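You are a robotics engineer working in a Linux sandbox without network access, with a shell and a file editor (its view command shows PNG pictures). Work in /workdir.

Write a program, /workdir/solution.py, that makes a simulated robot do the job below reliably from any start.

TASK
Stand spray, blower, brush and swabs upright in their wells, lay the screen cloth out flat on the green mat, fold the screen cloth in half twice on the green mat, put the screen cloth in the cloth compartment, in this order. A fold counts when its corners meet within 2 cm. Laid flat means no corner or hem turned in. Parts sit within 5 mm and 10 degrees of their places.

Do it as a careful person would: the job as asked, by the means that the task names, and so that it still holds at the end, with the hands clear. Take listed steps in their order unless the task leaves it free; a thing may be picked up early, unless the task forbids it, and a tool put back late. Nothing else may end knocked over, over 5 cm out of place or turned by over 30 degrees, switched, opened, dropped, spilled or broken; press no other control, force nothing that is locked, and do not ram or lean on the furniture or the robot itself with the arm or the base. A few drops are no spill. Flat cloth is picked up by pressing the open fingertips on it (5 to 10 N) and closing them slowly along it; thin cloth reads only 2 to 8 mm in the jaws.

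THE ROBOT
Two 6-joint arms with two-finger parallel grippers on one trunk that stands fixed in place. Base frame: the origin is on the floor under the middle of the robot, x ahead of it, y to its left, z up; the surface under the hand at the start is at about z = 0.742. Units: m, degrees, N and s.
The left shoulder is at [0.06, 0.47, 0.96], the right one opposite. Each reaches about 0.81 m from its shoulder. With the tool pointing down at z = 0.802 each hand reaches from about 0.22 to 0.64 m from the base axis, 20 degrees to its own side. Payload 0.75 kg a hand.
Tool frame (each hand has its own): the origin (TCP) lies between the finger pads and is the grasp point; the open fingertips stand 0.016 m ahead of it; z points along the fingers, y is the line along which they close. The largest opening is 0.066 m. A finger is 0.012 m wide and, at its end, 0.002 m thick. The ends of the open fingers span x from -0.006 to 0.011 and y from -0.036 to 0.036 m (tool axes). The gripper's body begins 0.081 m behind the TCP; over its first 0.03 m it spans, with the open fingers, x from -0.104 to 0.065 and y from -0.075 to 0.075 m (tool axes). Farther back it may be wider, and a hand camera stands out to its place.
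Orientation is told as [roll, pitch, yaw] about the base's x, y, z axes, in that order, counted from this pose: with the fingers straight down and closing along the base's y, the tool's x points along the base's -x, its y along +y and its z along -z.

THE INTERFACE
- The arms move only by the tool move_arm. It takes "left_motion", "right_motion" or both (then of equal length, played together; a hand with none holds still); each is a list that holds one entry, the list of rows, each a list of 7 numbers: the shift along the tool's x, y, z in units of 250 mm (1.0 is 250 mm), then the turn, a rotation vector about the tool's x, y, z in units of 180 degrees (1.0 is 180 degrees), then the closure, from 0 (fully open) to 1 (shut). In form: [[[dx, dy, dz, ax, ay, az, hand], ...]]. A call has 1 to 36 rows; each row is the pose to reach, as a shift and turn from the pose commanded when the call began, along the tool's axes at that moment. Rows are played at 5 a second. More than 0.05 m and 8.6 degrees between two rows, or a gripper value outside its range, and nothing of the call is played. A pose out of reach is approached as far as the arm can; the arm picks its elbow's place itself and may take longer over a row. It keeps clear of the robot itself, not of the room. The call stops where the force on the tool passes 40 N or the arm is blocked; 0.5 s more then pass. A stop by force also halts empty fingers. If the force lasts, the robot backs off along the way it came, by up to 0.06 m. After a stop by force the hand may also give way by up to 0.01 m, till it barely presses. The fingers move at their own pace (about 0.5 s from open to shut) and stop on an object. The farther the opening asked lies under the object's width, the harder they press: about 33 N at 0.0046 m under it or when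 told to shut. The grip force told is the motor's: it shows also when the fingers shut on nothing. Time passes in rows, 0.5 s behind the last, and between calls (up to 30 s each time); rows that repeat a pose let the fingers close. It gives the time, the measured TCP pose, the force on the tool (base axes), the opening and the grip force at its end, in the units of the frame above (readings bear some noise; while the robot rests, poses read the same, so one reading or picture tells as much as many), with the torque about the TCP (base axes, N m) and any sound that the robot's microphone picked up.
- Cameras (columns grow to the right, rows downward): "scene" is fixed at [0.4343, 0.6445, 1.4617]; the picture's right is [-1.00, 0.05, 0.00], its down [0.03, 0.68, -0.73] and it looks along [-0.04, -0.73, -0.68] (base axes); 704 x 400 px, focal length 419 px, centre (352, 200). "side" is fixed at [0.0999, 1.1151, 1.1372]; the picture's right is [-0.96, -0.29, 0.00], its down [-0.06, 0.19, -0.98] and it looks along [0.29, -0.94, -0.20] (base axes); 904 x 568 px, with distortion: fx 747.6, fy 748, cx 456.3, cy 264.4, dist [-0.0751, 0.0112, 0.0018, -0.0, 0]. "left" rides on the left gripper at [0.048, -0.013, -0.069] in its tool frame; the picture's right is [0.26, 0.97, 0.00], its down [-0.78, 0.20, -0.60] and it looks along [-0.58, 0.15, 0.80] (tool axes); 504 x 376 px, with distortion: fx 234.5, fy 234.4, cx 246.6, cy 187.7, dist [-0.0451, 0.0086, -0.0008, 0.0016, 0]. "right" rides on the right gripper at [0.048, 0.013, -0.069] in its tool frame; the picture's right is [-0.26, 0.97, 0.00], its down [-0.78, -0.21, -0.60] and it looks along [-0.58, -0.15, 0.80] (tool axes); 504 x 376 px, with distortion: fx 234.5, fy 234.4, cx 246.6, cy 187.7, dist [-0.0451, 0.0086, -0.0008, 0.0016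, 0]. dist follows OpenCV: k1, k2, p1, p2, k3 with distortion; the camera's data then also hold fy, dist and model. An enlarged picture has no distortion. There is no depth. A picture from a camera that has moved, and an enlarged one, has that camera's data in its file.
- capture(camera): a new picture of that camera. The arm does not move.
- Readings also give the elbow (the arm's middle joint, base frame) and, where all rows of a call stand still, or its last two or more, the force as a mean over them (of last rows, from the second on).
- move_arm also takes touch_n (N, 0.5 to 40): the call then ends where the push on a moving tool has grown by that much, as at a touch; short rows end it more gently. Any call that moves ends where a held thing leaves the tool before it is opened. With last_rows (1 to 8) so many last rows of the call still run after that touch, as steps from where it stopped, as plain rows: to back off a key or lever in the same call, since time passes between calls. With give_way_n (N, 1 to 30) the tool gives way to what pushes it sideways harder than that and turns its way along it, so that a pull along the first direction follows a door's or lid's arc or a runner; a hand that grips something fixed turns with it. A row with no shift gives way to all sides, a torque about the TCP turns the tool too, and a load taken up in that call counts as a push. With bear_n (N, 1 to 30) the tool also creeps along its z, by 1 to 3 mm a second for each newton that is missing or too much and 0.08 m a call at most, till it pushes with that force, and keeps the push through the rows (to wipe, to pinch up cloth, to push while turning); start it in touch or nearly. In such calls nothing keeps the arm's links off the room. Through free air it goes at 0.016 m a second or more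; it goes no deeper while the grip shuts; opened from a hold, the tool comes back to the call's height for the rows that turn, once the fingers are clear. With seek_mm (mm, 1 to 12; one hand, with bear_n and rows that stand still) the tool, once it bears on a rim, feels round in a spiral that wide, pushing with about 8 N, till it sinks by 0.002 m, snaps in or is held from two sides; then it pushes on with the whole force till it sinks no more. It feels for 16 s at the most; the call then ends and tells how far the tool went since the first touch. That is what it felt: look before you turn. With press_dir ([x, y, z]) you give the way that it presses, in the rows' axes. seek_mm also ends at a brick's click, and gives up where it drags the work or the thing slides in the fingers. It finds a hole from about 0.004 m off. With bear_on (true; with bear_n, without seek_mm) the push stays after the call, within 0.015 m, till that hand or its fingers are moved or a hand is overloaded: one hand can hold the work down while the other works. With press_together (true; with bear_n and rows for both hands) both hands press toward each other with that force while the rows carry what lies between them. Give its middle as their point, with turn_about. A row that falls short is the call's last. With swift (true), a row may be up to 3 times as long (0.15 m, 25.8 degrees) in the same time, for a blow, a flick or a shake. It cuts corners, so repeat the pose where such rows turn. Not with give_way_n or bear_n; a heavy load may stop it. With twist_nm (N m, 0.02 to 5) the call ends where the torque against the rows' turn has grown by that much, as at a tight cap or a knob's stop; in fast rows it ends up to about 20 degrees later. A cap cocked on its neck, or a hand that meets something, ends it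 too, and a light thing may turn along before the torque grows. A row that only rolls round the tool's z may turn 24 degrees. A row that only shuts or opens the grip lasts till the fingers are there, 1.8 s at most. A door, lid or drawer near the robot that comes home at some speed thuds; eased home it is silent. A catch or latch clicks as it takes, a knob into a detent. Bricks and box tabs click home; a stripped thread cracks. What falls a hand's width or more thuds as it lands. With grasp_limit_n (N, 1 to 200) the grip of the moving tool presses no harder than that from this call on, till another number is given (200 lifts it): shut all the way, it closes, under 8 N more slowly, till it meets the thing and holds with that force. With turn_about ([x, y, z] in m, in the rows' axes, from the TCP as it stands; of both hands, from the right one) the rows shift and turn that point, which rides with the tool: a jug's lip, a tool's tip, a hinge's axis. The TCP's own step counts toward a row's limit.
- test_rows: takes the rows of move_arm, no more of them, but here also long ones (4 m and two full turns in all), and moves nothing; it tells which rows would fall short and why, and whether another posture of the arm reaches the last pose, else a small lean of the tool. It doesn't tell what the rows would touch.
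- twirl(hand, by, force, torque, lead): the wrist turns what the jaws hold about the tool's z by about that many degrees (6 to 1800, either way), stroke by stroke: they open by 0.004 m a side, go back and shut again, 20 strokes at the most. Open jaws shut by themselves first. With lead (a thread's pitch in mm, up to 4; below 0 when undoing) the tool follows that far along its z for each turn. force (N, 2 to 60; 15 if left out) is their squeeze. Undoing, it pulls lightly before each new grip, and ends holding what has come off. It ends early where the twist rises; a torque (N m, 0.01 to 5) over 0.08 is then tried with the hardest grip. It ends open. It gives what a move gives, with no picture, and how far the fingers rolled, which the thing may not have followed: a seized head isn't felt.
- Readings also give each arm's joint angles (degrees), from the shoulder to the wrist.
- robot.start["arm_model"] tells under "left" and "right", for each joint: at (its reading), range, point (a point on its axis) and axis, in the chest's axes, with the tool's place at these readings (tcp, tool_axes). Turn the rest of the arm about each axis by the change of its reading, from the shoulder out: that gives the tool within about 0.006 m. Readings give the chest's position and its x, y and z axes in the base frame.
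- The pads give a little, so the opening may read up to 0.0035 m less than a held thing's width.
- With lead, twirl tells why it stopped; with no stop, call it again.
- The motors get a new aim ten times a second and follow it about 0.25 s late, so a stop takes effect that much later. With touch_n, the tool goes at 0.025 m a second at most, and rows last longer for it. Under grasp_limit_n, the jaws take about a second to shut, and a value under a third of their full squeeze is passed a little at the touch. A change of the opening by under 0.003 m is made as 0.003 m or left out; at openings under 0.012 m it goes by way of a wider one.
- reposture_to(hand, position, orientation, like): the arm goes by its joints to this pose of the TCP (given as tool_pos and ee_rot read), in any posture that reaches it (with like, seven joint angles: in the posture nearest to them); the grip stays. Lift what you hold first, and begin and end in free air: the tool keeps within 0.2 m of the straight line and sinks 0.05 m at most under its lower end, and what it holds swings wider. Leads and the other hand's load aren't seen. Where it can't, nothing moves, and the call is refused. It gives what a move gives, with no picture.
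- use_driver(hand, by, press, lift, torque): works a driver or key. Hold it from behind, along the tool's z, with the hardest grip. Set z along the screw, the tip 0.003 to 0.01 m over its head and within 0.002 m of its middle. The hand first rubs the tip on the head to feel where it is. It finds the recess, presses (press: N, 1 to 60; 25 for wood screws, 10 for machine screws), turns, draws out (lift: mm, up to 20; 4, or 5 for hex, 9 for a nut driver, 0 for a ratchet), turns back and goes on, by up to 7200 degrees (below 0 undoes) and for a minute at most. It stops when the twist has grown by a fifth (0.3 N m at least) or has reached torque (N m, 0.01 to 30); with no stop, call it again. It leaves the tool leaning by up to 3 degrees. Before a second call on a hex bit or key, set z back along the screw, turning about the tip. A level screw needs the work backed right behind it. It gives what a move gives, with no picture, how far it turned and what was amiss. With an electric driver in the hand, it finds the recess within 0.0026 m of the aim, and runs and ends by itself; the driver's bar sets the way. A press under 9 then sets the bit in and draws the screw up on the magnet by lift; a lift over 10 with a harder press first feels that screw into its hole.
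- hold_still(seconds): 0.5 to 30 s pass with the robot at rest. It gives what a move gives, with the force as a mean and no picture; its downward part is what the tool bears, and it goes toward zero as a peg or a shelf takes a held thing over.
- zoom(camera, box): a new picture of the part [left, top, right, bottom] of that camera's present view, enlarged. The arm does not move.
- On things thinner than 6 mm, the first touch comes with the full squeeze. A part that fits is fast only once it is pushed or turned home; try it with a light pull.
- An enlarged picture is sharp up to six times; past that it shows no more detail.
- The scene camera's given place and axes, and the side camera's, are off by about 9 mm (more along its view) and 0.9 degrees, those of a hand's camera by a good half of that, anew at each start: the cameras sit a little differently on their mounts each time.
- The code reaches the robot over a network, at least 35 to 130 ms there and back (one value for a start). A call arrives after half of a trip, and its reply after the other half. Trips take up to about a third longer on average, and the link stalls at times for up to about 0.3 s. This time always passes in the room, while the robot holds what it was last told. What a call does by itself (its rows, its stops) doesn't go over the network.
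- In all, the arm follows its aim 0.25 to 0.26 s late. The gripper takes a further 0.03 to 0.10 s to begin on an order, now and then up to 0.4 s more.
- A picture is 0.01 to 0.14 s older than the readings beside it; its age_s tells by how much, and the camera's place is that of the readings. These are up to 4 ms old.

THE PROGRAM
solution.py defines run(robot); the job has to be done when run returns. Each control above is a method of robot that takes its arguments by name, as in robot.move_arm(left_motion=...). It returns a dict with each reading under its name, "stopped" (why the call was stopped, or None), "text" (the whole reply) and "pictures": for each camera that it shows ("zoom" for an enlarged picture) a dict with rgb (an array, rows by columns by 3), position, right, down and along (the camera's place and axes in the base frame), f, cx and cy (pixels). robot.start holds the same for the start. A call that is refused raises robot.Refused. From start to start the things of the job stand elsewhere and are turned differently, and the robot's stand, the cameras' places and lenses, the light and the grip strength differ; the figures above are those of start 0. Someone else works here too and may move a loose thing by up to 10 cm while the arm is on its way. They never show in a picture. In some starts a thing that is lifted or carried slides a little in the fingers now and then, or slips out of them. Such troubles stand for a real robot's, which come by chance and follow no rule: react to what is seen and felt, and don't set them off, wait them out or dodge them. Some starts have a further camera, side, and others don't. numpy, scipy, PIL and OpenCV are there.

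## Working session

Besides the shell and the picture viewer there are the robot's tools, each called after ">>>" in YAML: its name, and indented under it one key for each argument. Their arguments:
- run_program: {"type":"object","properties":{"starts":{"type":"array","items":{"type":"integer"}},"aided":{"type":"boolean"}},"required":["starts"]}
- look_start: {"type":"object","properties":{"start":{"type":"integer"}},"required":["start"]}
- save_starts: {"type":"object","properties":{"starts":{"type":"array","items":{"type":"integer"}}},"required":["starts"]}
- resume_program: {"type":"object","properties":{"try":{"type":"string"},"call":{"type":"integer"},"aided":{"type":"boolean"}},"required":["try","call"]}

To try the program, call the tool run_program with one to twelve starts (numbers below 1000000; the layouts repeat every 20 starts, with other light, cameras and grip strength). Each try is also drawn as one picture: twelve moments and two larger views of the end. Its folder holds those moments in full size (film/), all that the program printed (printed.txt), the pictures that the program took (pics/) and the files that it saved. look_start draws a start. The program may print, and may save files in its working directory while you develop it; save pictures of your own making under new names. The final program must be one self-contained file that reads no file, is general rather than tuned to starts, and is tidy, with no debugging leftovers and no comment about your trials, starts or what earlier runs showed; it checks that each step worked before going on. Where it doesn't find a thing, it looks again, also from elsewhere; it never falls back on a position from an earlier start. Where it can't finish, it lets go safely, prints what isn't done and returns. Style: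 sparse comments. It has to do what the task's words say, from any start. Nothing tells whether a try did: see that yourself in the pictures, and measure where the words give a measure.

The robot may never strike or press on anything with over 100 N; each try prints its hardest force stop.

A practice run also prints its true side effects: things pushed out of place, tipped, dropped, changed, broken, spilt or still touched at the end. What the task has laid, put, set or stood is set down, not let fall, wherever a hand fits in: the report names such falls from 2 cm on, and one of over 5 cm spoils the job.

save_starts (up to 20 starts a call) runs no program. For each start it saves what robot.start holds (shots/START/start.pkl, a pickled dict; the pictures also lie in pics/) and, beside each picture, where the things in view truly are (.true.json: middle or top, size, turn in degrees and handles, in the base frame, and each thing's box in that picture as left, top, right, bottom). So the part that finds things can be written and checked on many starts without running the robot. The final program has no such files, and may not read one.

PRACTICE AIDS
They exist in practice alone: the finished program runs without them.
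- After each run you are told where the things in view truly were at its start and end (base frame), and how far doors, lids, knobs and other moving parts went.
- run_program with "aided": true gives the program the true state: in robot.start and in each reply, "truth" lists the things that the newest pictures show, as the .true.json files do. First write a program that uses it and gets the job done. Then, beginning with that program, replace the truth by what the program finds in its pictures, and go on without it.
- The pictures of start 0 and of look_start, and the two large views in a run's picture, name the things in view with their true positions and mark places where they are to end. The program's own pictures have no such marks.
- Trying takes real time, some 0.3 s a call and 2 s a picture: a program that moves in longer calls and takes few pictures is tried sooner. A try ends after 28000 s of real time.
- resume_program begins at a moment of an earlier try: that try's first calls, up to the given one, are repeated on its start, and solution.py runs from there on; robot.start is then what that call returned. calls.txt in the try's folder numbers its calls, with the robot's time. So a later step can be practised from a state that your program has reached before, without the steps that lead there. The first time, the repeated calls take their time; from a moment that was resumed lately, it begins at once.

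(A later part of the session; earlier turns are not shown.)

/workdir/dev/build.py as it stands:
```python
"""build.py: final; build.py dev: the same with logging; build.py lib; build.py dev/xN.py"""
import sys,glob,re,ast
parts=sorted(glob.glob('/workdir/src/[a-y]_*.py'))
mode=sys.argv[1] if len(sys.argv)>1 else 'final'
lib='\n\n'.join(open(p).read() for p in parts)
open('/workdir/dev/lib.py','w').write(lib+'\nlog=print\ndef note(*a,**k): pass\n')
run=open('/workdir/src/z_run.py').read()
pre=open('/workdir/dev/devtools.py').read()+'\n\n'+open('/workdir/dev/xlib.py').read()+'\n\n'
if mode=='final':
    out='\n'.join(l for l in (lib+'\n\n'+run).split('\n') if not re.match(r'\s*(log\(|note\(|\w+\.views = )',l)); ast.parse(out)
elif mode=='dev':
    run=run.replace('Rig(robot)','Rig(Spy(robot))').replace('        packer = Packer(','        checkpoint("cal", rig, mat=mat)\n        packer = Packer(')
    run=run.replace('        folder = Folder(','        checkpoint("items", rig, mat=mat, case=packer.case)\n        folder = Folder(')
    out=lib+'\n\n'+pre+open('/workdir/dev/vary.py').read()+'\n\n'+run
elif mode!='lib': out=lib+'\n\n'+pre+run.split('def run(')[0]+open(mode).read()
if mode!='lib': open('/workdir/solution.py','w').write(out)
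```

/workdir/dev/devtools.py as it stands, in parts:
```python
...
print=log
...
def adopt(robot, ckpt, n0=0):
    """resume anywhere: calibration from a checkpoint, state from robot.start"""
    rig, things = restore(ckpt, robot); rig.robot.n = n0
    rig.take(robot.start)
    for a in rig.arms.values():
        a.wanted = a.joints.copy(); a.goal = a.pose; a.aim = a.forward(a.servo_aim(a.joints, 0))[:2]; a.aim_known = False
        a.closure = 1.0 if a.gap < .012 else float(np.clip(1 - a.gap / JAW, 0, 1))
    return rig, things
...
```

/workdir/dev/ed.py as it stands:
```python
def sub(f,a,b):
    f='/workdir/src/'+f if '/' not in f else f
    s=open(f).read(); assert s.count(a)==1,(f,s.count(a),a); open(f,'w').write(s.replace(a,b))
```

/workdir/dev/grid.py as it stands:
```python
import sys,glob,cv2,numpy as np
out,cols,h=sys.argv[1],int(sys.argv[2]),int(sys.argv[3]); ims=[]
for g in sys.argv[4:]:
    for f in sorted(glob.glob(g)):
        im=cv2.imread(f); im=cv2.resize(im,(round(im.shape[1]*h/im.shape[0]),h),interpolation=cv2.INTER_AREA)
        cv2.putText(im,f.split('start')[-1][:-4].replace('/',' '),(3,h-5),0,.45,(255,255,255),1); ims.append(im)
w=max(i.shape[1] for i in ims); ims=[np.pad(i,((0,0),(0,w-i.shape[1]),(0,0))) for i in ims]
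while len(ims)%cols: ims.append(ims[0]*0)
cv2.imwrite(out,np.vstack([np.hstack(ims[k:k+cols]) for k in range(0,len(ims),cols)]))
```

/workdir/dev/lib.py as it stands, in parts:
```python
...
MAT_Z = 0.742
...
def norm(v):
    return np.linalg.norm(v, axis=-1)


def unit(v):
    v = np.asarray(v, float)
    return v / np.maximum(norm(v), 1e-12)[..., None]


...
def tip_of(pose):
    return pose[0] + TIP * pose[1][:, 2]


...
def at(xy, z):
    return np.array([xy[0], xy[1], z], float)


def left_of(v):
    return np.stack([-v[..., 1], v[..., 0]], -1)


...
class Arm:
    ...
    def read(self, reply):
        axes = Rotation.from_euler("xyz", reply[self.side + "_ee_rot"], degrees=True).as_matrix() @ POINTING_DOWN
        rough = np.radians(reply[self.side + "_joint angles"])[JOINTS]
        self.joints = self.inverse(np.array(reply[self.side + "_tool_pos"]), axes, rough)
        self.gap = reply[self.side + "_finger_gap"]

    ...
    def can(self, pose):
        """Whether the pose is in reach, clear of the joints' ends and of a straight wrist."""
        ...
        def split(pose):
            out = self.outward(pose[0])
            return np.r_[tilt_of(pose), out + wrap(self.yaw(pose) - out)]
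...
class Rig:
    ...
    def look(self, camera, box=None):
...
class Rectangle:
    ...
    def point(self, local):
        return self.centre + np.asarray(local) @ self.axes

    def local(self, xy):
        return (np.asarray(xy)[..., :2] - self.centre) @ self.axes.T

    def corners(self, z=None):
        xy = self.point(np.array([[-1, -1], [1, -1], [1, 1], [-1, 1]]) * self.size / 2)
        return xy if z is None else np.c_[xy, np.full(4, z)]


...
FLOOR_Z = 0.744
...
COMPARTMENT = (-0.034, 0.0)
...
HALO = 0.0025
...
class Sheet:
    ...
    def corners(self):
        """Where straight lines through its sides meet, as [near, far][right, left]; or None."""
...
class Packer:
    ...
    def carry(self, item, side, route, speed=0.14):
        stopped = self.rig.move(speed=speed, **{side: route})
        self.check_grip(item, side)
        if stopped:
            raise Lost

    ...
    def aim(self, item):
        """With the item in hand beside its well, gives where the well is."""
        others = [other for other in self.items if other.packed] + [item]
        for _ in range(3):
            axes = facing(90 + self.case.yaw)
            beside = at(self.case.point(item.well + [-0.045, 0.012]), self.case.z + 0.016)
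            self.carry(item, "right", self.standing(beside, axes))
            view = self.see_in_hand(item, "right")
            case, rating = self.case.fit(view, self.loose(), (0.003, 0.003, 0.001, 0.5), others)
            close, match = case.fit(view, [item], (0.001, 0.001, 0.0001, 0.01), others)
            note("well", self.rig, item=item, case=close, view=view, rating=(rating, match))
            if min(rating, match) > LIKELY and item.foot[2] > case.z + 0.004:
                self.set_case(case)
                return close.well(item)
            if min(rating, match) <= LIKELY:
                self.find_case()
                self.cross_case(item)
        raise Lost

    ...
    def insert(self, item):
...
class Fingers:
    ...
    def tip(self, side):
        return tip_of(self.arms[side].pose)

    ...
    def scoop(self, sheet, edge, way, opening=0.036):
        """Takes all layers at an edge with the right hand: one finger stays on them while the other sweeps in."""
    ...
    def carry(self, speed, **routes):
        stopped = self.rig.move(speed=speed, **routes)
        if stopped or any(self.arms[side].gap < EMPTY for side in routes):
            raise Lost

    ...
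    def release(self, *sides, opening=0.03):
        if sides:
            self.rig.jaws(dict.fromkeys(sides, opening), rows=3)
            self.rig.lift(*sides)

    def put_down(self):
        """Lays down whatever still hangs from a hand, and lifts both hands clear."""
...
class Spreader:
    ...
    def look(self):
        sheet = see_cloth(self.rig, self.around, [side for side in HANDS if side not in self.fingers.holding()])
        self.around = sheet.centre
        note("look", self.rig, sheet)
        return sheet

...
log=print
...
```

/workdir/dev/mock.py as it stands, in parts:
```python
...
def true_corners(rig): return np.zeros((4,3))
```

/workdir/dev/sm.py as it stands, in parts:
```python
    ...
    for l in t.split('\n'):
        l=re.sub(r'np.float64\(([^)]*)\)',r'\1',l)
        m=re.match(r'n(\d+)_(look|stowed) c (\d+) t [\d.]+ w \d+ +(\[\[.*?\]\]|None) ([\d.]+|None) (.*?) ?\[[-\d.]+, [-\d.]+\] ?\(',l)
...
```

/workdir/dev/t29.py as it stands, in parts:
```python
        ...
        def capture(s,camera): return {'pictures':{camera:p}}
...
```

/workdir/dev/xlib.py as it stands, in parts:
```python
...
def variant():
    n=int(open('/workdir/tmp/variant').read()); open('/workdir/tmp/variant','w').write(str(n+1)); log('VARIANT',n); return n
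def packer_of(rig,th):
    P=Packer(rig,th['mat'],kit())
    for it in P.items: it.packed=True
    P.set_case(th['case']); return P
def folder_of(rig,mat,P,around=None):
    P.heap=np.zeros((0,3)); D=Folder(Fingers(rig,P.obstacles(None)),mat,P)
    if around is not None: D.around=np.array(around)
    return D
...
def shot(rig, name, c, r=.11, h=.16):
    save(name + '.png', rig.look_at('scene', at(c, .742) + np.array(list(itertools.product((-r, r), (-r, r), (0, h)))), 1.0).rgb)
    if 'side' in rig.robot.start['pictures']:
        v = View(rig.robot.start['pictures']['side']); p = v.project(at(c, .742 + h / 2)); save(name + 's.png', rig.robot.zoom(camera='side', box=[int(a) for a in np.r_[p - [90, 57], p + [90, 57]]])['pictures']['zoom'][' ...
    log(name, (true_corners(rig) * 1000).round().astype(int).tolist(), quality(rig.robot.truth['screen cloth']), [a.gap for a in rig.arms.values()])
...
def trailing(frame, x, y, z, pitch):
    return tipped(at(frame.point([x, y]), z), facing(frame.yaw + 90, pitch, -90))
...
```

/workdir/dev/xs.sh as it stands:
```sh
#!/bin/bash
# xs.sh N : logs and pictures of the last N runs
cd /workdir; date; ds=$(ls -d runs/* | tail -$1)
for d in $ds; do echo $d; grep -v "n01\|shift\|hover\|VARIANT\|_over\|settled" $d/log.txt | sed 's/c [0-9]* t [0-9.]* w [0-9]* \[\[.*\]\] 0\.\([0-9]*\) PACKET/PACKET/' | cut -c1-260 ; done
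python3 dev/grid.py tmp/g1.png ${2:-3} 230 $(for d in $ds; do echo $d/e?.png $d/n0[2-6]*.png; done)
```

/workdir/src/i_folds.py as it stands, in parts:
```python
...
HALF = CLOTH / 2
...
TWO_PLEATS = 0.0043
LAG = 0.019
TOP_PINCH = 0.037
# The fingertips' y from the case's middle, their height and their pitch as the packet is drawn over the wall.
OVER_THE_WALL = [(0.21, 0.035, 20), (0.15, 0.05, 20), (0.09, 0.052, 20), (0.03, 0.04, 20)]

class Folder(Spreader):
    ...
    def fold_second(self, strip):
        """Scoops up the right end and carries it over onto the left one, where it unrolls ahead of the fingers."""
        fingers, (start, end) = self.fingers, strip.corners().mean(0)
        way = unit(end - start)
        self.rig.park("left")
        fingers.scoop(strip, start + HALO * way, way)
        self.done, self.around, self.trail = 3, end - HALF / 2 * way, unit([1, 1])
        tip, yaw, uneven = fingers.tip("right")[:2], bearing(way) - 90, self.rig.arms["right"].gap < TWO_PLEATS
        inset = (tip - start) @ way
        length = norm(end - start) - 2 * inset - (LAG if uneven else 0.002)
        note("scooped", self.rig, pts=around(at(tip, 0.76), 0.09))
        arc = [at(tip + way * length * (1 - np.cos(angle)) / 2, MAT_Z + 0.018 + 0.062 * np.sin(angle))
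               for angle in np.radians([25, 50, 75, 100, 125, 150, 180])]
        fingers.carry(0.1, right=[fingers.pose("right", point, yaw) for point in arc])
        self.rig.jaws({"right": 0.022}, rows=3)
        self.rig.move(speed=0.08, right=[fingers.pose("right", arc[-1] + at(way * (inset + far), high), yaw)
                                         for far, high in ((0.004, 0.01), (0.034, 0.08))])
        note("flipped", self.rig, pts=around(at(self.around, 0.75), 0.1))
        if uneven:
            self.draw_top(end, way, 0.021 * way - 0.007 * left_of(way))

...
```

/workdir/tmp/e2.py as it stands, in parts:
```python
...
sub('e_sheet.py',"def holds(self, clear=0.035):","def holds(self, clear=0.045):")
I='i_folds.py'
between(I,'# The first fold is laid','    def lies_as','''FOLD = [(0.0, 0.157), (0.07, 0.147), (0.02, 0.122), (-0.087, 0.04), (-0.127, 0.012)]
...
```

```bash
cd /workdir; cat dev/xlib.py | head -80; cat runs/119_start92/log.txt | cut -c1-250
```

```text
def any_level(arm,xy,closing,z=CLOTH_Z):
    ps=[p for p in (arm.level(at(xy,z),closing+90),arm.level(at(xy,z),closing-90)) if p]
    return min(ps,key=lambda p:abs(wrap(arm.yaw(p)-arm.outward(p[0])))+2*lean_of(p)) if ps else None
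def slide(rig,side,shift,force,speed=.05):
    a=rig.arms[side]; n=int(np.ceil(norm(shift)/speed*5)); g=a.goal; R=a.aim[1]
    r=rig.follow({side:[(g[0]+at(shift,0)*k/n,g[1]) for k in range(1,n+1)]},relax=False,**(dict(bear_n=force,press_dir=(-R[2]).tolist()) if force else {}))
    a.aim=(at(a.aim[0],a.forward(a.joints)[0][2]),a.aim[1]) if force else a.aim; a.aim_known=False
    log('slide',r,a.pose[0],a.goal[0],rig.reply[side+'_contact_force'])
def peek(rig,name,cam,p,r=.05):
    save(name+'.png',rig.look_at(cam,np.array(p)+r*np.array(list(itertools.product((-1,1),(-1,1),(0,.6)))),1.0).rgb); log(name,true_corners(rig).tolist(),[a.gap for a in rig.arms.values()],rig.robot.time)
def shut(rig,side,force=7,rows=6):
    for k in range(3):
        if not rig.press(side,force,0.0,rows=rows if k==0 else 2): break
    log('shut',side,rig.arms[side].gap)
def forces(rig,tag): log(tag,[(rig.reply[s+'_contact_force'],rig.arms[s].pose[0].round(3).tolist(),rig.arms[s].gap) for s in HANDS],rig.robot.time)
def variant():
    n=int(open('/workdir/tmp/variant').read()); open('/workdir/tmp/variant','w').write(str(n+1)); log('VARIANT',n); return n
def packer_of(rig,th):
    P=Packer(rig,th['mat'],kit())
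    for it in P.items: it.packed=True
    P.set_case(th['case']); return P
def folder_of(rig,mat,P,around=None):
    P.heap=np.zeros((0,3)); D=Folder(Fingers(rig,P.obstacles(None)),mat,P)
    if around is not None: D.around=np.array(around)
    return D
def cornershots(rig,name):
    save(name+'.png',np.hstack([cv2.resize(rig.look_at('scene',c+.035*np.array(list(itertools.product((-1,1),(-1,1),(0,)))),1.0).rgb[:,152:552],(200,200),interpolation=cv2.INTER_AREA) for c in true_corners(rig)]))
def shot(rig, name, c, r=.11, h=.16):
    save(name + '.png', rig.look_at('scene', at(c, .742) + np.array(list(itertools.product((-r, r), (-r, r), (0, h)))), 1.0).rgb)
    if 'side' in rig.robot.start['pictures']:
        v = View(rig.robot.start['pictures']['side']); p = v.project(at(c, .742 + h / 2)); save(name + 's.png', rig.robot.zoom(camera='side', box=[int(a) for a in np.r_[p - [90, 57], p + [90, 57]]])['pictures']['zoom']['rgb'])
    log(name, (true_corners(rig) * 1000).round().astype(int).tolist(), quality(rig.robot.truth['screen cloth']), [a.gap for a in rig.arms.values()])
def P_(tip, axes): return (np.asarray(tip) - TIP * axes[:, 2], axes)
def around(p,r): return np.asarray(p)+r*np.array(list(itertools.product((-1,1),(-1,1),(0,))))
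def cs(rig, tag):
    rig.robot.capture(camera='scene'); c = true_corners(rig); t = tip_of(rig.arms['right'].pose)
    log(tag, 'tip', (t * 1000).round().astype(int).tolist(), 'rel', ((c - at(t, .742)) * 1000).round().astype(int).tolist(), 'max', round(norm(c[:, None] - c).max() * 1000), round(norm(c[:, None, :2] - c[:, :2]).max() * 1000), 'top', round((rig.robot.truth['screen cloth']['top_z'] - .742) * 1000), rig.arms['right'].gap)
def ridge_grab(D, strip, out=.048, high=.029, lift=.08, bias=.002, lean=-26):
    fingers, rig, (left, right) = D.fingers, D.rig, D.rig.arms.values()
    near, far = strip.corners().mean(1); inward = unit(far - near)
    heading, spot = bearing(inward), near + D.margin * inward + bias * left_of(inward)
    pleat = next(filter(left.can, (tipped(at(spot, CLOTH_Z), facing(heading - skew, 35)) for skew in range(0, 13, 2))), None)
    rig.park("right"); fingers.pinch(strip, {"left": Grip(0, pleat, inward)}, 0.046, tries=1); spot = fingers.tip("left")[:2]
    fingers.carry(0.06, left=tipped(at(spot, MAT_Z + lift), pleat[1]))
    ridge = tipped(at(spot + out * inward, MAT_Z + high), facing(heading, lean)); log('can', right.can(ridge))
    rig.move(speed=0.2, closures={"right": 1 - 0.05 / JAW}, right=tipped(tip_of(ridge) + at(0.07 * inward, 0.08), facing(heading, -16)))
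    rig.move(speed=0.1, close=True, right=backed(ridge, 0.04)); rig.settle("right")
    rig.move(speed=0.06, close=True, right=ridge); rig.settle("right")
    shot(rig, 's0', spot + .06 * inward, .09, .05)
    fingers.clasp("right"); rig.jaws({"left": 0.025})
    rig.move(speed=0.1, close=True, left=[backed(left.goal, 0.03), raised(backed(left.goal, 0.03), 0.06)]); rig.park("left")
    return spot, inward
def trailing(frame, x, y, z, pitch):
    return tipped(at(frame.point([x, y]), z), facing(frame.yaw + 90, pitch, -90))
def eye(rig, name):
    v = View(rig.robot.start['pictures']['right']); a = rig.arms['right']; p = v.project(tip_of(a.pose), a.camera(a.pose))
    save(name + '.png', rig.robot.zoom(camera='right', box=[int(x) for x in np.r_[np.clip(p - [170, 127], 0, None), np.clip(p + [170, 127], None, [504, 376])]])['pictures']['zoom']['rgb'])
def sweep(rig, way, shift, to, force=7, rows=8):
    a = rig.arms['right']; position, axes = a.aim; c0 = a.closure; c1 = 1 - to / JAW
    plan = [(a.inverse(position + at(way, 0) * shift * k / rows, axes, a.wanted), c0 + (c1 - c0) * k / rows) for k in range(1, rows + 1)]
    r = rig.send({'right': plan}, bear_n=force, press_dir=(-UP @ axes).tolist())
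    if r: rig.press('right', force, to, rows=2)
    a.aim = (at(a.aim[0], a.forward(a.joints)[0][2]), a.aim[1]); a.goal, a.wanted, a.aim_known = a.pose, a.joints, False
def end_pose(D, edge, way, op, out, tilt):
    return pitched(D.rig.arms['right'].level(at(edge + way * (op / 2 - out), CLOTH_Z), bearing(way) - 90), way, tilt)
def flip(D, tip, stop, yaw, h=.018, rise=.062):
    F = D.fingers; way = unit(stop - tip)
    F.carry(.1, right=[F.pose('right', at(tip + (stop - tip) * (1 - np.cos(a)) / 2, MAT_Z + h + rise * np.sin(a)), yaw) for a in np.radians([25, 50, 75, 100, 125, 150, 180])])
def brush(rig, way, wide=.022):
    rig.jaws({'right': wide}, rows=3); g = rig.arms['right'].goal
    rig.move(speed=.08, right=[(g[0] + at(way, 0) * .03 + .012 * UP, g[1]), (g[0] + at(way, 0) * .06 + .08 * UP, g[1])])
def low_stow(D, case):
    F, rig = D.fingers, D.rig; arm = rig.arms['right']
    packet = D.look(); start, end = packet.corners().mean(0); way = unit(end - start); yaw = bearing(way) - 90
    F.approach(packet, {"right": F.pose("right", at(start + 0.012 * way, MAT_Z), yaw)}, LOOP, 0.006); rig.settle('right'); F.clasp('right')
    tip = F.tip('right')[:2]; ell = (end - tip) @ way; log('ell', ell); cs(rig, 'grabbed')
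    F.carry(.06, right=F.pose('right', at(tip - .005 * way, MAT_Z + .025), yaw)); x = COMPARTMENT[0] + .003
    F.carry(.08, right=[trailing(case, x, y, FLOOR_Z + h, p) for y, h, p in ((.21, .035, 20), (.15, .05, 20), (.09, .052, 20), (.03, .04, 20), (.074 - ell, .03, 10), (.074 - ell, .018, 10))])
    F.release('right', opening=.035); cs(rig, 'released'); shot(rig, 's9', case.point(COMPARTMENT), .1, .04)
def state(rig, tag, edge, way):
VARIANT 2
n01_look c 401 t 690.1 w 6 [[0.46, 0.049, 0.743], [0.459, -0.249, 0.743], [0.465, -0.25, 0.744], [0.466, 0.043, 0.748]] 0.53 STRIP [6, -1, 1]=6 [6, -6, 5]=9 [0.066, 0.066] ('area 0.504', [0.15, 0.3])
shift [0. 0.] 0.86 66
  settled [('right', array([0.5, 0.3, 0.6]), array([ 0. , -0. , -0.1, -0. ,  0.1, -0.1]), True)]
scooped 0.0029 0.026794704162328136
n02_scooped c 410 t 705.7 w 33 [[0.459, 0.044, 0.743], [0.434, -0.247, 0.743], [0.433, -0.249, 0.744], [0.466, 0.038, 0.748]] 0.48 STRIP [-1, -2, 1]=2 [7, -6, 5]=10 [0.066, 0.0029] 
n03_flipped c 414 t 714.5 w 57 [[0.46, 0.045, 0.743], [0.442, 0.019, 0.761], [0.46, 0.044, 0.747], [0.466, 0.038, 0.747]] 0.27 PACKET max 36 [[3, 8, 1], [-15, -17, 19], [3, 8, 5], [9, 2, 5]] top 29 [0.066, 0.0218] 
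  settled [('right', array([ 0.4, -0. ,  0.3]), array([-0. , -0. ,  0. ,  0. , -0.1,  0.1]), True)]
   [421] move_arm stopped: stopped in row 3 (right hand): the held thing left the tool; the commanded pose is now the measured one
pinched [('right', 0.0026)]
n04_pinched c 425 t 733.8 w 116 [[0.46, 0.049, 0.743], [0.439, 0.024, 0.748], [0.462, 0.049, 0.747], [0.467, 0.043, 0.747]] 0.25 PACKET max 33 [[3, 8, 1], [-18, -17, 6], [5, 8, 5], [10, 2, 5]] top 36 [0.066, 0.0026] 
n05_moved c 427 t 735.9 w 126 [[0.46, 0.05, 0.743], [0.441, 0.049, 0.753], [0.464, 0.052, 0.747], [0.467, 0.044, 0.747]] 0.2 PACKET max 27 [[2, 1, 1], [-17, 0, 11], [6, 3, 5], [9, -5, 5]] top 41 [0.066, 0.0026] 
n06_evened c 431 t 740.8 w 146 [[0.463, 0.045, 0.743], [0.467, 0.044, 0.754], [0.467, 0.047, 0.745], [0.47, 0.039, 0.746]] 0.23 PACKET max 11 [[-4, 1, 1], [0, 0, 12], [0, 3, 3], [3, -5, 4]] top 24 [0.066, 0.0445] 
```

```bash
cd /workdir; cp -r src bak/src_0045; cat > /tmp/e1.py <<'E'
import sys; sys.path.insert(0,'/workdir/dev')
from ed import sub
sub('i_folds.py','''        arc = [at(tip + way * length * (1 - np.cos(angle)) / 2, MAT_Z + 0.018 + 0.062 * np.sin(angle))''','''        arc = [at(tip + (way * length + 0.005 * left_of(way)) * (1 - np.cos(angle)) / 2, MAT_Z + 0.018 + 0.062 * np.sin(angle))''')
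E
python3 /tmp/e1.py
cat > dev/x44.py <<'E'
def run(robot):
  try:
    rig, th = adopt(robot, '/workdir/runs/082_start92/items.ckpt', 395); mat = th['mat']; P = packer_of(rig, th)
    D = folder_of(rig, mat, P, (.40, -.09)); v = variant(); F = D.fingers; a = rig.arms['right']; case = P.case
    D.fold_second(D.look())
    packet = D.look(); start, end = packet.corners().mean(0); way = unit(end - start)
    def st(tag):
        rig.robot.capture(camera='scene'); c = true_corners(rig); b = c[[0, 3]].mean(0); t = tip_of(a.pose)
        log(tag, 'tip', (t * 1000).round().astype(int).tolist(), 'len', round((b - t)[1] * 1000), ((c - at(b, .742)) * 1000).round().astype(int).tolist(), 'max', round(norm(c[:, None] - c).max() * 1000), a.gap)
    st('before')
    F.scoop(packet, start + HALO * way, way); st('scooped'); shot(rig, 'e1', start + .05 * way, .09, .03)
    last = HALF / 2 - 0.007 - (end - F.tip("right")[:2]) @ way
    y0 = case.local(F.tip('right')[:2])[1]
    pitch = [-22, 20][v]
    for k, (y, h, p) in enumerate([(y0 - .02, .02, pitch), (.21, .035, pitch), (.15, .05, pitch), (.09, .052, pitch), (.03, .04, pitch), (-.01, .035, pitch), (last, .03, pitch / 2), (last, .018, pitch / 2)]):
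        pose = trailing(case, COMPARTMENT[0], y, FLOOR_Z + h, p); a.can(pose) or log('cannot')
        F.carry(.08, right=pose); st('drag')
        if k in (0, 4): shot(rig, 'e%d' % (2 + k), tip_of(pose)[:2] + .05 * way, .09, .03)
    F.release('right', opening=.035); st('released'); shot(rig, 'e9', case.point(COMPARTMENT), .1, .04)
  except Exception: log(traceback.format_exc())
E
echo 0 > tmp/variant; python3 dev/build.py dev/x44.py
```

```text
(no output)
```

>>> resume_program:
  try: "082_start92"
  call: 395
  aided: true

```text
start 92: the program ran to its end; ended at 734 s after 34 calls; force stops 0; side effects: care cloth is still touched; picture: runs/121_start92/film.png
truly, at the start (base frame, m): spray bottle middle [0.671, 0.18, 0.799], turned -5.0 degrees; air blower middle [0.531, 0.235, 0.802], turned -98.0 degrees; dust brush middle [0.54, 0.17, 0.795], turned -102.0 degrees; swab tube middle [0.41, 0.357, 0.784], turned 119.0 degrees; screen cloth middle [0.33, 0.152, 0.759], its own corners [[0.305, 0.256, 0.741], [0.335, 0.163, 0.741], [0.421, 0.034, 0.743], [0.272, 0.184, 0.772]], 20% lying open; green mat top [0.46, -0.12, 0.742], turned 90.0 degrees; cloth compartment top [0.386, -0.455, 0.744], turned -90.0 degrees; sound lead middle [0.376, 0.575, 0.743]; video plug middle [0.511, 0.671, 0.746], turned -90.0 degrees; sound plug middle [0.513, 0.604, 0.745], turned -90.0 degrees; sound plug middle [0.513, 0.546, 0.745], turned -90.0 degrees; network lead middle [0.376, 0.45, 0.743]; network plug middle [0.512, 0.479, 0.747], turned -90.0 degrees; network plug middle [0.512, 0.421, 0.747], turned -90.0 degrees
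truly, at the end (base frame, m): spray bottle middle [0.523, -0.38, 0.803], turned -52.0 degrees; air blower middle [0.523, -0.436, 0.806], turned -113.0 degrees; dust brush middle [0.522, -0.489, 0.799], turned -120.0 degrees; swab tube middle [0.523, -0.533, 0.788], turned 78.0 degrees; screen cloth middle [0.398, -0.045, 0.747], its own corners [[0.46, 0.047, 0.743], [0.485, -0.142, 0.744], [0.445, 0.057, 0.743], [0.467, 0.042, 0.747]], 33% lying open; green mat top [0.46, -0.12, 0.742], turned 90.0 degrees; kit case middle [0.42, -0.455, 0.754], turned -90.0 degrees
```

```bash
cd /workdir; bash dev/xs.sh 1 4
```

```text
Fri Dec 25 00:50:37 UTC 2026
runs/121_start92
scooped 0.0092 0.02680616250494247
n02_scooped c 410 t 705.3 w 39 [[0.46, 0.045, 0.743], [0.446, -0.249, 0.743], [0.456, -0.251, 0.757], [0.467, 0.039, 0.748]] 0.5 STRIP [7, -6, 5]=10 [10, -2, 14]=17 [0.066, 0.0092] 
n03_flipped c 414 t 714.7 w 70 [[0.46, 0.045, 0.743], [0.491, -0.135, 0.747], [0.444, 0.056, 0.743], [0.467, 0.039, 0.747]] 0.35  [0.066, 0.0216] 
n04_look c 420 t 720.1 w 78 [[0.46, 0.045, 0.743], [0.491, -0.135, 0.747], [0.444, 0.056, 0.743], [0.467, 0.039, 0.747]] 0.35  [0.066, 0.066] ('area 0.318', [0.165, 0.232])
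before tip [318, -141, 1102] len 183 [[-4, 3, 1], [27, -177, 5], [-20, 14, 1], [4, -3, 5]] max 197 0.066
Traceback (most recent call last):
  File "solution.py", line 2501, in run
    F.scoop(packet, start + HALO * way, way); st('scooped'); shot(rig, 'e1', start + .05 * way, .09, .03)
    ~~~~~~~^^^^^^^^^^^^^^^^^^^^^^^^^^^^^^^^^
  File "solution.py", line 1775, in scoop
    self.carry(0.06, right=[raised(arm.goal, 0.004), raised(arm.goal, 0.014)])
    ~~~~~~~~~~^^^^^^^^^^^^^^^^^^^^^^^^^^^^^^^^^^^^^^^^^^^^^^^^^^^^^^^^^^^^^^^^
  File "solution.py", line 1781, in carry
    raise Lost
<run_path>.Lost
```

```bash
cd /workdir; python3 dev/grid.py /tmp/g.png 3 300 runs/121_start92/n0[234]*.png runs/120_start117/n4[678]*.png
```

```text
(no output)
```

View /tmp/g.png

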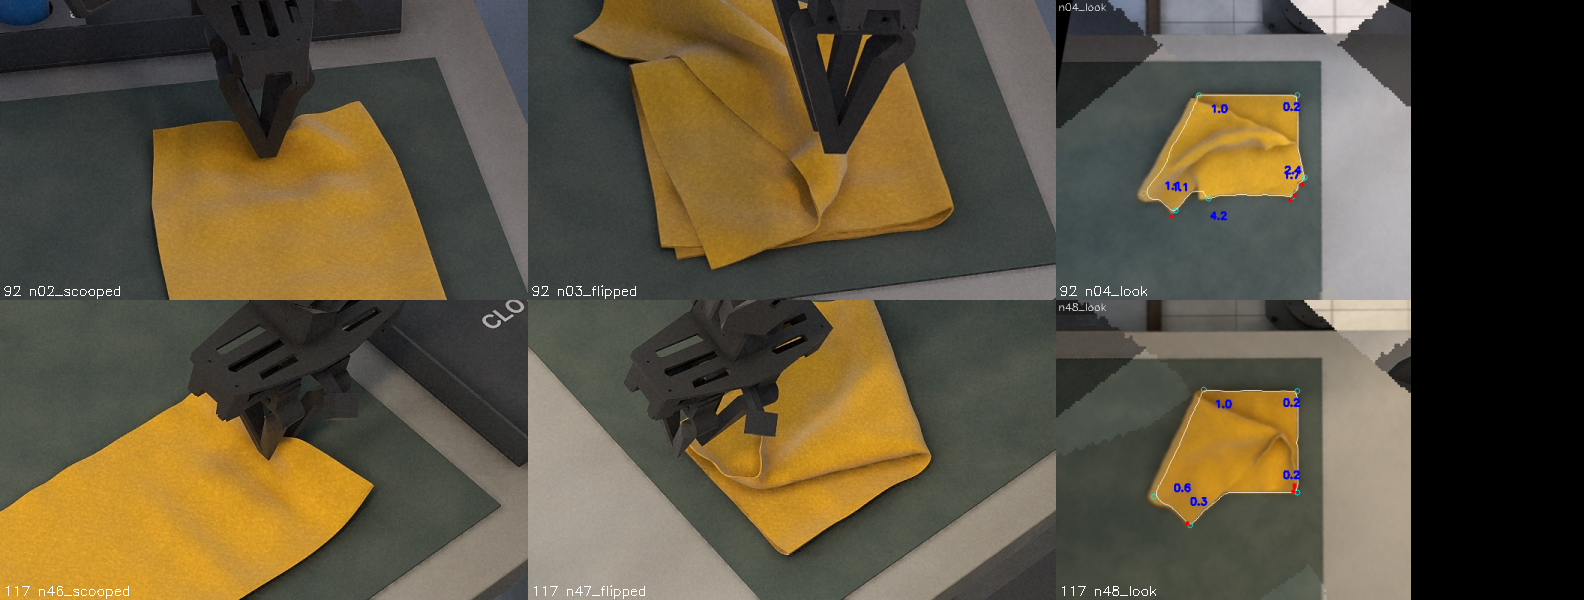

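```bash
cd /workdir; cat > /tmp/sc.py <<'E'
import re,glob,numpy as np
out=[]
for f in sorted(glob.glob('runs/*/log.txt')):
    if int(f[5:8])<53: continue
    L=open(f,errors='ignore').read().split('\n')
    for i,l in enumerate(L):
        if re.match(r'n\d+_scooped',l) and 'STRIP' in l or (re.match(r'n\d+_scooped',l) and re.search(r'\]\] 0\.[45]',l)):
            g=float(re.findall(r'\[[0-9.]+, ([0-9.]+)\]',l)[-1])
            nx=[m for m in L[i+1:i+8] if re.match(r'n\d+_(flipped|look)',m)]
            r=re.search(r'PACKET max (\d+)',nx[0]).group(1) if nx and 'PACKET' in nx[0] else 'X'
            out.append((g,r,f[5:-8]))
for o in sorted(out):
    if o[0]>.0041: print(o)
E
python3 /tmp/sc.py
```

```text
(0.0042, '19', '063_start60')
(0.0043, '18', '063_start66')
(0.0044, '13', '082_start91')
(0.0046, '28', '083_start107')
(0.0046, '39', '083_start97')
(0.0051, '49', '082_start85')
(0.0054, '17', '082_start84')
(0.0061, '19', '120_start110')
(0.0068, '13', '082_start94')
(0.0068, '16', '082_start87')
(0.0069, '24', '081_start72')
(0.007, '17', '083_start96')
(0.007, '31', '083_start100')
(0.0073, '21', '063_start71')
(0.0077, '36', '083_start99')
(0.0077, 'X', '120_start117')
(0.0078, '40', '083_start98')
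(0.0092, 'X', '121_start92')
```

```bash
cd /workdir; cat > /tmp/e2.py <<'E'
import sys; sys.path.insert(0,'/workdir/dev')
from ed import sub
sub('i_folds.py','''        fingers.scoop(strip, start + HALO * way, way)
        self.done,''','''        fingers.scoop(strip, start + HALO * way, way)
        if self.rig.arms["right"].gap > ROLLED_UP:
            raise Lost
        self.done,''')
sub('i_folds.py','''LAG = 0.019
''','''LAG = 0.019
# In a thicker grip the lower layer is held by its very edge only.
ROLLED_UP = 0.0075
''')
sub('/workdir/dev/x44.py','''    D.fold_second(D.look())
''','''    for _ in range(3):
        try: D.fold_second(D.look()); break
        except Lost: F.put_down()
''')
E
python3 /tmp/e2.py; echo 0 > tmp/variant; python3 dev/build.py dev/x44.py
```

```text
(no output)
```

>>> resume_program:
  try: "082_start92"
  call: 395
  aided: true

```text
start 92: the program ran to its end; ended at 783 s after 81 calls; force stops 0; side effects: none; picture: runs/122_start92/film.png
truly, at the start (base frame, m): spray bottle middle [0.671, 0.18, 0.799], turned -5.0 degrees; air blower middle [0.531, 0.235, 0.802], turned -98.0 degrees; dust brush middle [0.54, 0.17, 0.795], turned -102.0 degrees; swab tube middle [0.41, 0.357, 0.784], turned 119.0 degrees; screen cloth middle [0.33, 0.152, 0.759], its own corners [[0.305, 0.256, 0.741], [0.335, 0.163, 0.741], [0.421, 0.034, 0.743], [0.272, 0.184, 0.772]], 20% lying open; green mat top [0.46, -0.12, 0.742], turned 90.0 degrees; cloth compartment top [0.386, -0.455, 0.744], turned -90.0 degrees; sound lead middle [0.376, 0.575, 0.743]; video plug middle [0.511, 0.671, 0.746], turned -90.0 degrees; sound plug middle [0.513, 0.604, 0.745], turned -90.0 degrees; sound plug middle [0.513, 0.546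, 0.745], turned -90.0 degrees; network lead middle [0.376, 0.45, 0.743]; network plug middle [0.512, 0.479, 0.747], turned -90.0 degrees; network plug middle [0.512, 0.421, 0.747], turned -90.0 degrees
truly, at the end (base frame, m): spray bottle middle [0.523, -0.38, 0.803], turned -52.0 degrees; air blower middle [0.523, -0.436, 0.806], turned -113.0 degrees; dust brush middle [0.522, -0.489, 0.799], turned -120.0 degrees; swab tube middle [0.523, -0.533, 0.788], turned 78.0 degrees; screen cloth middle [0.379, -0.462, 0.749], its own corners [[0.442, -0.384, 0.745], [0.429, -0.39, 0.753], [0.436, -0.377, 0.749], [0.446, -0.386, 0.749]], 26% lying open; green mat top [0.46, -0.12, 0.742], turned 90.0 degrees; cloth compartment top [0.386, -0.455, 0.744], turned -90.0 degrees; kit case middle [0.42, -0.455, 0.754], turned -90.0 degrees
```

```bash
cd /workdir; bash dev/xs.sh 1 4
```

```text
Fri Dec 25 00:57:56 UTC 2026
runs/122_start92
scooped 0.0029 0.026043594074229907
n02_scooped c 410 t 705.4 w 40 [[0.459, 0.044, 0.743], [0.435, -0.248, 0.743], [0.452, -0.25, 0.763], [0.466, 0.037, 0.748]] 0.49 STRIP [7, -7, 5]=11 [17, -2, 20]=26 [0.066, 0.0029] 
n03_flipped PACKET max 30 [[5, 6, 1], [-17, -13, 9], [1, 9, 5], [12, -1, 5]] top 24 [0.066, 0.0217] 
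pinched [('right', 0.0021)]
n04_pinched PACKET max 37 [[6, 6, 1], [-21, -16, 5], [3, 10, 5], [13, -1, 5]] top 27 [0.066, 0.0021] 
n05_moved PACKET max 28 [[5, 1, 1], [-18, 0, 8], [3, 6, 5], [11, -6, 5]] top 37 [0.066, 0.0021] 
n06_evened PACKET max 21 [[2, 0, 1], [-10, 4, 9], [0, 3, 5], [8, -7, 5]] top 25 [0.066, 0.0415] 
n07_look PACKET max 21 [[2, 0, 1], [-10, 4, 9], [0, 3, 5], [8, -7, 5]] top 25 [0.066, 0.066] ('area 0.236', [0.156, 0.141])
before tip [317, -141, 1102] len 180 [[-3, 4, 1], [-15, 8, 9], [-5, 7, 5], [3, -3, 5]] max 21 0.066
scooped 0.003 0.018333227595109358
scooped tip [391, -70, 757] len 114 [[-3, 4, 1], [-14, -3, 8], [-5, 6, 4], [3, -3, 5]] max 17 0.003
e1 [[461, 48, 743], [450, 41, 750], [459, 51, 746], [467, 41, 747]] PACKET max 17 [[2, 3, 1], [-9, -4, 8], [0, 6, 4], [8, -4, 5]] top 51 [0.066, 0.003]
drag tip [381, -93, 763] len 108 [[-4, 3, 1], [-14, -3, 8], [-5, 6, 4], [4, -3, 5]] max 17 0.003
e2 [[452, 18, 743], [442, 12, 750], [451, 21, 746], [459, 12, 747]] PACKET max 17 [[1, 2, 1], [-9, -4, 8], [0, 5, 4], [8, -4, 5]] top 54 [0.066, 0.003]
drag tip [383, -244, 777] len 106 [[-3, 3, 1], [-13, -4, 8], [-5, 6, 4], [3, -3, 5]] max 16 0.003
drag tip [382, -302, 795] len 98 [[-3, 3, 1], [-13, -3, 8], [-5, 7, 4], [3, -2, 4]] max 17 0.003
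drag tip [383, -361, 796] len 100 [[-4, 3, 1], [-14, -4, 8], [-6, 6, 4], [4, -3, 4]] max 17 0.003
drag tip [382, -422, 786] len 103 [[-3, 1, 1], [-13, 1, 18], [-4, 5, 3], [3, -1, 10]] max 20 0.003
e6 [[446, -319, 743], [436, -319, 760], [445, -315, 745], [452, -320, 752]] PACKET max 19 [[1, -1, 1], [-9, -1, 18], [0, 3, 3], [7, -2, 10]] top 79 [0.066, 0.003]
drag tip [381, -463, 779] len 105 [[-2, 1, 14], [-17, -5, 22], [-9, 4, 29], [2, -1, 17]] max 19 0.003
drag tip [383, -500, 776] len 114 [[-2, 2, 3], [-16, -5, 11], [-8, 8, 7], [2, -2, 7]] max 19 0.003
drag tip [382, -500, 763] len 115 [[-2, 1, 3], [-16, -4, 11], [-8, 8, 7], [2, -1, 7]] max 19 0.003
released tip [383, -500, 856] len 115 [[-2, 1, 3], [-15, -5, 11], [-8, 8, 7], [2, -1, 7]] max 18 0.035
e9 [[442, -384, 745], [429, -390, 753], [436, -377, 749], [446, -386, 749]] PACKET max 17 [[4, 0, 3], [-9, -6, 11], [-2, 7, 7], [8, -2, 7]] top 26 [0.066, 0.035]
```

```bash
cd /workdir; grep -a -v "shift\|settled\|misfit\|  plan\|home\|find \|hover\|held \|_well\|_in \|seated\|stood\|gripped\|^plan\|^case" runs/120_start109/log.txt | sed 's/c [0-9]* t [0-9.]* w [0-9]* //; s/np.float64//g; s/array//g' | cut -c1-210 | sed -n 1,110p; ls runs/120_start109/*look.png | wc -l; python3 dev/grid.py /tmp/g.png 7 250 runs/120_start109/*look.png
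```

```text
CHECKPOINT cal call 49 time 72.1
CHECKPOINT items call 225 time 396.1
n43_look [[0.36, 0.303, 0.744], [0.319, 0.194, 0.741], [0.433, 0.111, 0.759], [0.303, 0.237, 0.743]] 0.23  [0.0658, 0.066] ('area 0.192', [0.146, 0.207])
draw None 0 [(([0.411, 0.266]), (0.56))]
pinched [('left', 0.0022)]
hanging 0.252 true 0.245
n44_look [[0.281, 0.318, 0.746], [0.374, 0.189, 0.741], [0.421, 0.064, 0.743], [0.312, 0.106, 0.741]] 0.33  [0.066, 0.066] ('area 0.320', [0.159, 0.311])
draw [ 0.266 -0.964] 0 [(([0.446, 0.049]), (0.33)), (([0.481, 0.116]), (1.28))]
pinched [('left', 0.0031)]
hanging 0.291 true 0.28
n45_look [[0.432, 0.035, 0.743], [0.413, 0.179, 0.743], [0.352, 0.303, 0.741], [0.425, 0.304, 0.741]] 0.43  [0.066, 0.066] ('area 0.411', [0.154, 0.296])
draw [ 0.266 -0.964] 0 [(([0.431, 0.031]), (0.44)), (([0.344, 0.043]), (1.85))]
pinched [('right', 0.0024)]
hanging 0.321 true 0.304
n46_look [[0.341, -0.342, 0.741], [0.381, -0.089, 0.743], [0.416, -0.002, 0.743], [0.461, -0.121, 0.743]] 0.37  [0.066, 0.066] ('area 0.343', [0.148, 0.355])
draw [0.266 0.964] 0 [(([0.406, 0.007]), (2.18))]
pinched [('left', 0.0033)]
hanging 0.306 true 0.31
n47_look [[0.425, -0.007, 0.743], [0.375, 0.196, 0.741], [0.322, 0.339, 0.741], [0.505, 0.18, 0.741]] 0.42  [0.066, 0.066] ('area 0.402', [0.169, 0.362])
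draw [ 0.266 -0.964] 0 [(([ 0.422, -0.009]), (0.79)), (([0.369, 0.014]), (1.87))]
pinched [('right', 0.0026)]
hanging 0.315 true 0.3
n48_look [[0.317, -0.318, 0.743], [0.411, -0.103, 0.743], [0.389, 0.023, 0.743], [0.438, -0.147, 0.743]] 0.4  [0.066, 0.066] ('area 0.387', [0.14, 0.364])
draw [0.266 0.964] 0 [(([0.372, 0.04 ]), (1.5))]
pinched [('left', 0.0024)]
hanging 0.327 true 0.315
n49_look [[0.368, -0.012, 0.743], [0.405, 0.184, 0.741], [0.348, 0.324, 0.741], [0.459, 0.142, 0.741]] 0.35  [0.066, 0.066] ('area 0.337', [0.135, 0.351])
draw [ 0.266 -0.964] 0 [(([ 0.365, -0.015]), (0.81)), (([0.43 , 0.038]), (2.83)), (([0.344, 0.034]), (2.88))]
pinched [('right', 0.0022)]
hanging 0.324 true 0.311
n50_look [[0.318, -0.311, 0.743], [0.442, -0.114, 0.743], [0.433, 0.039, 0.761], [0.389, -0.165, 0.743]] 0.37  [0.066, 0.0658] ('area 0.354', [0.116, 0.373])
draw [0.266 0.964] 0 [(([0.439, 0.039]), (0.91)), (([0.381, 0.01 ]), (2.24))]
pinched [('left', 0.0024)]
hanging 0.363 true 0.348
n51_look [[0.405, -0.054, 0.754], [0.438, 0.178, 0.741], [0.3, 0.319, 0.741], [0.362, 0.111, 0.746]] 0.33  [0.0022, 0.0658] ('area 0.315', [0.112, 0.381])
widen left 0.36653985618035084
pinched [('right', 0.0033)]
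span 0.30037757994985415 [0.0022, 0.0033]
n52_hung [[0.331, -0.225, 1.024], [0.397, -0.023, 0.935], [0.338, 0.171, 1.026], [0.36, -0.066, 0.894]] 0.17  [0.0022, 0.0033] 
n53_look [[0.543, -0.223, 0.754], [0.519, -0.022, 0.743], [0.568, 0.184, 0.743], [0.457, -0.069, 0.752]] 0.37  [0.066, 0.066] ('area 0.372', [0.152, 0.401])
n54_look [[0.543, -0.223, 0.754], [0.519, -0.022, 0.743], [0.568, 0.184, 0.743], [0.457, -0.069, 0.752]] 0.37  [0.066, 0.066] ('area 0.365', [0.15, 0.402])
draw [-1.    0.01] 0 [(([ 0.451, -0.077]), (0.79))]
pinched [('right', 0.0022)]
hanging 0.315 true 0.316
n55_look [[0.401, -0.124, 0.743], [0.444, 0.005, 0.762], [0.366, -0.054, 0.743], [0.327, -0.309, 0.743]] 0.42  [0.066, 0.066] ('area 0.403', [0.144, 0.34])
draw [0.266 0.964] 0 [(([0.424, 0.01 ]), (2.23)), (([ 0.461, -0.008]), (2.22)), (([ 0.475, -0.036]), (2.13))]
pinched [('left', 0.0024)]
hanging 0.312 true 0.313
n56_look [[0.419, 0.047, 0.746], [0.363, 0.305, 0.742], [0.475, 0.21, 0.741], [0.388, -0.02, 0.743]] 0.51  [0.066, 0.066] ('area 0.494', [0.189, 0.308])
draw [ 0.266 -0.964] 0 [(([ 0.388, -0.024]), (0.42))]
pinched [('right', 0.0022)]
hanging 0.336 true 0.322
n57_look [[0.401, -0.107, 0.744], [0.381, 0.011, 0.76], [0.409, -0.065, 0.746], [0.32, -0.299, 0.746]] 0.4  [0.066, 0.0022] ('area 0.410', [0.166, 0.364])
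widen right 0.3295207897548933
pinched [('left', 0.0022)]
span 0.2944707675322398 [0.0022, 0.0022]
n58_hung [[0.322, 0.019, 0.894], [0.325, 0.182, 1.03], [0.371, 0.09, 1.012], [0.351, -0.158, 1.016]] 0.27  [0.0022, 0.0022] 
n59_look [[0.431, 0.033, 0.75], [0.542, 0.181, 0.76], [0.549, 0.111, 0.741], [0.571, -0.156, 0.751]] 0.44  [0.066, 0.066] ('area 0.453', [0.177, 0.348])
pinched [('left', 0.0022), ('right', 0.0018)]
span 0.1734881907660717 [0.0022, 0.0018]
n60_hung [[0.332, 0.1, 1.034], [0.35, 0.095, 0.83], [0.375, -0.1, 0.75], [0.345, -0.097, 0.988]] 0.17  [0.0022, 0.0018] 
n61_look [[0.543, 0.104, 0.757], [0.414, 0.091, 0.745], [0.333, -0.099, 0.743], [0.577, -0.148, 0.765]] 0.61  [0.066, 0.066] ('area 0.617', [0.266, 0.262])
pinched [('left', 0.0026), ('right', 0.002)]
span 0.22863943694022915 [0.0026, 0.002]
n62_hung [[0.59, -0.154, 0.828], [0.563, 0.035, 0.862], [0.516, 0.026, 0.993], [0.501, -0.214, 0.981]] 0.15  [0.0026, 0.002] 
n63_look [[0.508, -0.126, 0.749], [0.491, 0.031, 0.762], [0.289, 0.047, 0.743], [0.27, -0.207, 0.756]] 0.66  [0.0658, 0.066] ('area 0.659', [0.276, 0.28])
draw [ 1.   -0.01] 0 [(([ 0.538, -0.169]), (0.72)), (([0.509, 0.017]), (2.28))]
pinched [('right', 0.0026)]
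hanging 0.354 true 0.324
n64_look [[0.364, -0.288, 0.762], [0.355, -0.161, 0.743], [0.49, -0.038, 0.743], [0.283, -0.104, 0.756]] 0.4  [0.0658, 0.0024] ('area 0.414', [0.188, 0.345])
widen right 0.305597197535327
hanging 0.324 true 0.323
n65_look [[0.377, -0.309, 0.752], [0.348, -0.151, 0.743], [0.504, -0.04, 0.743], [0.282, -0.097, 0.767]] 0.42  [0.0658, 0.066] ('area 0.392', [0.252, 0.249])
draw [0.266 0.964] 0 [(([ 0.514, -0.043]), (1.82))]
pinched [('right', 0.0024)]
hanging 0.318 true 0.305
n66_look [[0.392, 0.038, 0.743], [0.387, -0.143, 0.746], [0.339, -0.335, 0.75], [0.393, -0.089, 0.776]] 0.38  [0.0658, 0.066] ('area 0.359', [0.116, 0.369])
draw [0.266 0.964] 0 [(([0.395, 0.037]), (0.36)), (([ 0.441, -0.031]), (1.6))]
pinched [('left', 0.0022)]
hanging 0.357 true 0.337
n67_look [[0.319, 0.337, 0.741], [0.414, 0.122, 0.755], [0.364, -0.053, 0.749], [0.442, 0.128, 0.752]] 0.5  [0.0022, 0.066] ('area 0.485', [0.152, 0.376])
widen left 0.3564523302134381
pinched [('right', 0.0022)]
span 0.31017711515190505 [0.0022, 0.0022]
n68_hung [[0.348, 0.177, 1.02], [0.34, 0.036, 0.855], [0.343, -0.207, 1.002], [0.394, -0.054, 0.907]] 0.21  [0.0022, 0.0022] 
n69_look [[0.559, 0.176, 0.743], [0.404, 0.027, 0.763], [0.539, -0.202, 0.743], [0.486, -0.057, 0.746]] 0.56  [0.066, 0.066] ('area 0.562', [0.206, 0.378])
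n70_look [[0.559, 0.176, 0.743], [0.404, 0.027, 0.763], [0.539, -0.202, 0.743], [0.486, -0.057, 0.746]] 0.56  [0.066, 0.066] ('area 0.558', [0.25, 0.308])
pinched [('left', 0.002), ('right', 0.0024)]
span 0.21755753443905124 [0.002, 0.0024]
n71_hung [[0.362, 0.129, 0.773], [0.386, 0.128, 1.034], [0.322, -0.12, 1.009], [0.381, -0.125, 0.837]] 0.15  [0.002, 0.0024] 
Traceback (most recent call last):
  File "solution.py", line 2518, in run
    folder.work()
    ~~~~~~~~~~~^^
  File "solution.py", line 2210, in work
    raise GiveUp("the cloth could not be folded")
<run_path>.GiveUp: the cloth could not be folded

Stopped: the cloth could not be folded. Not done: lay the cloth out flat, fold it once, fold it a second time, put it in its compartment.
23
```

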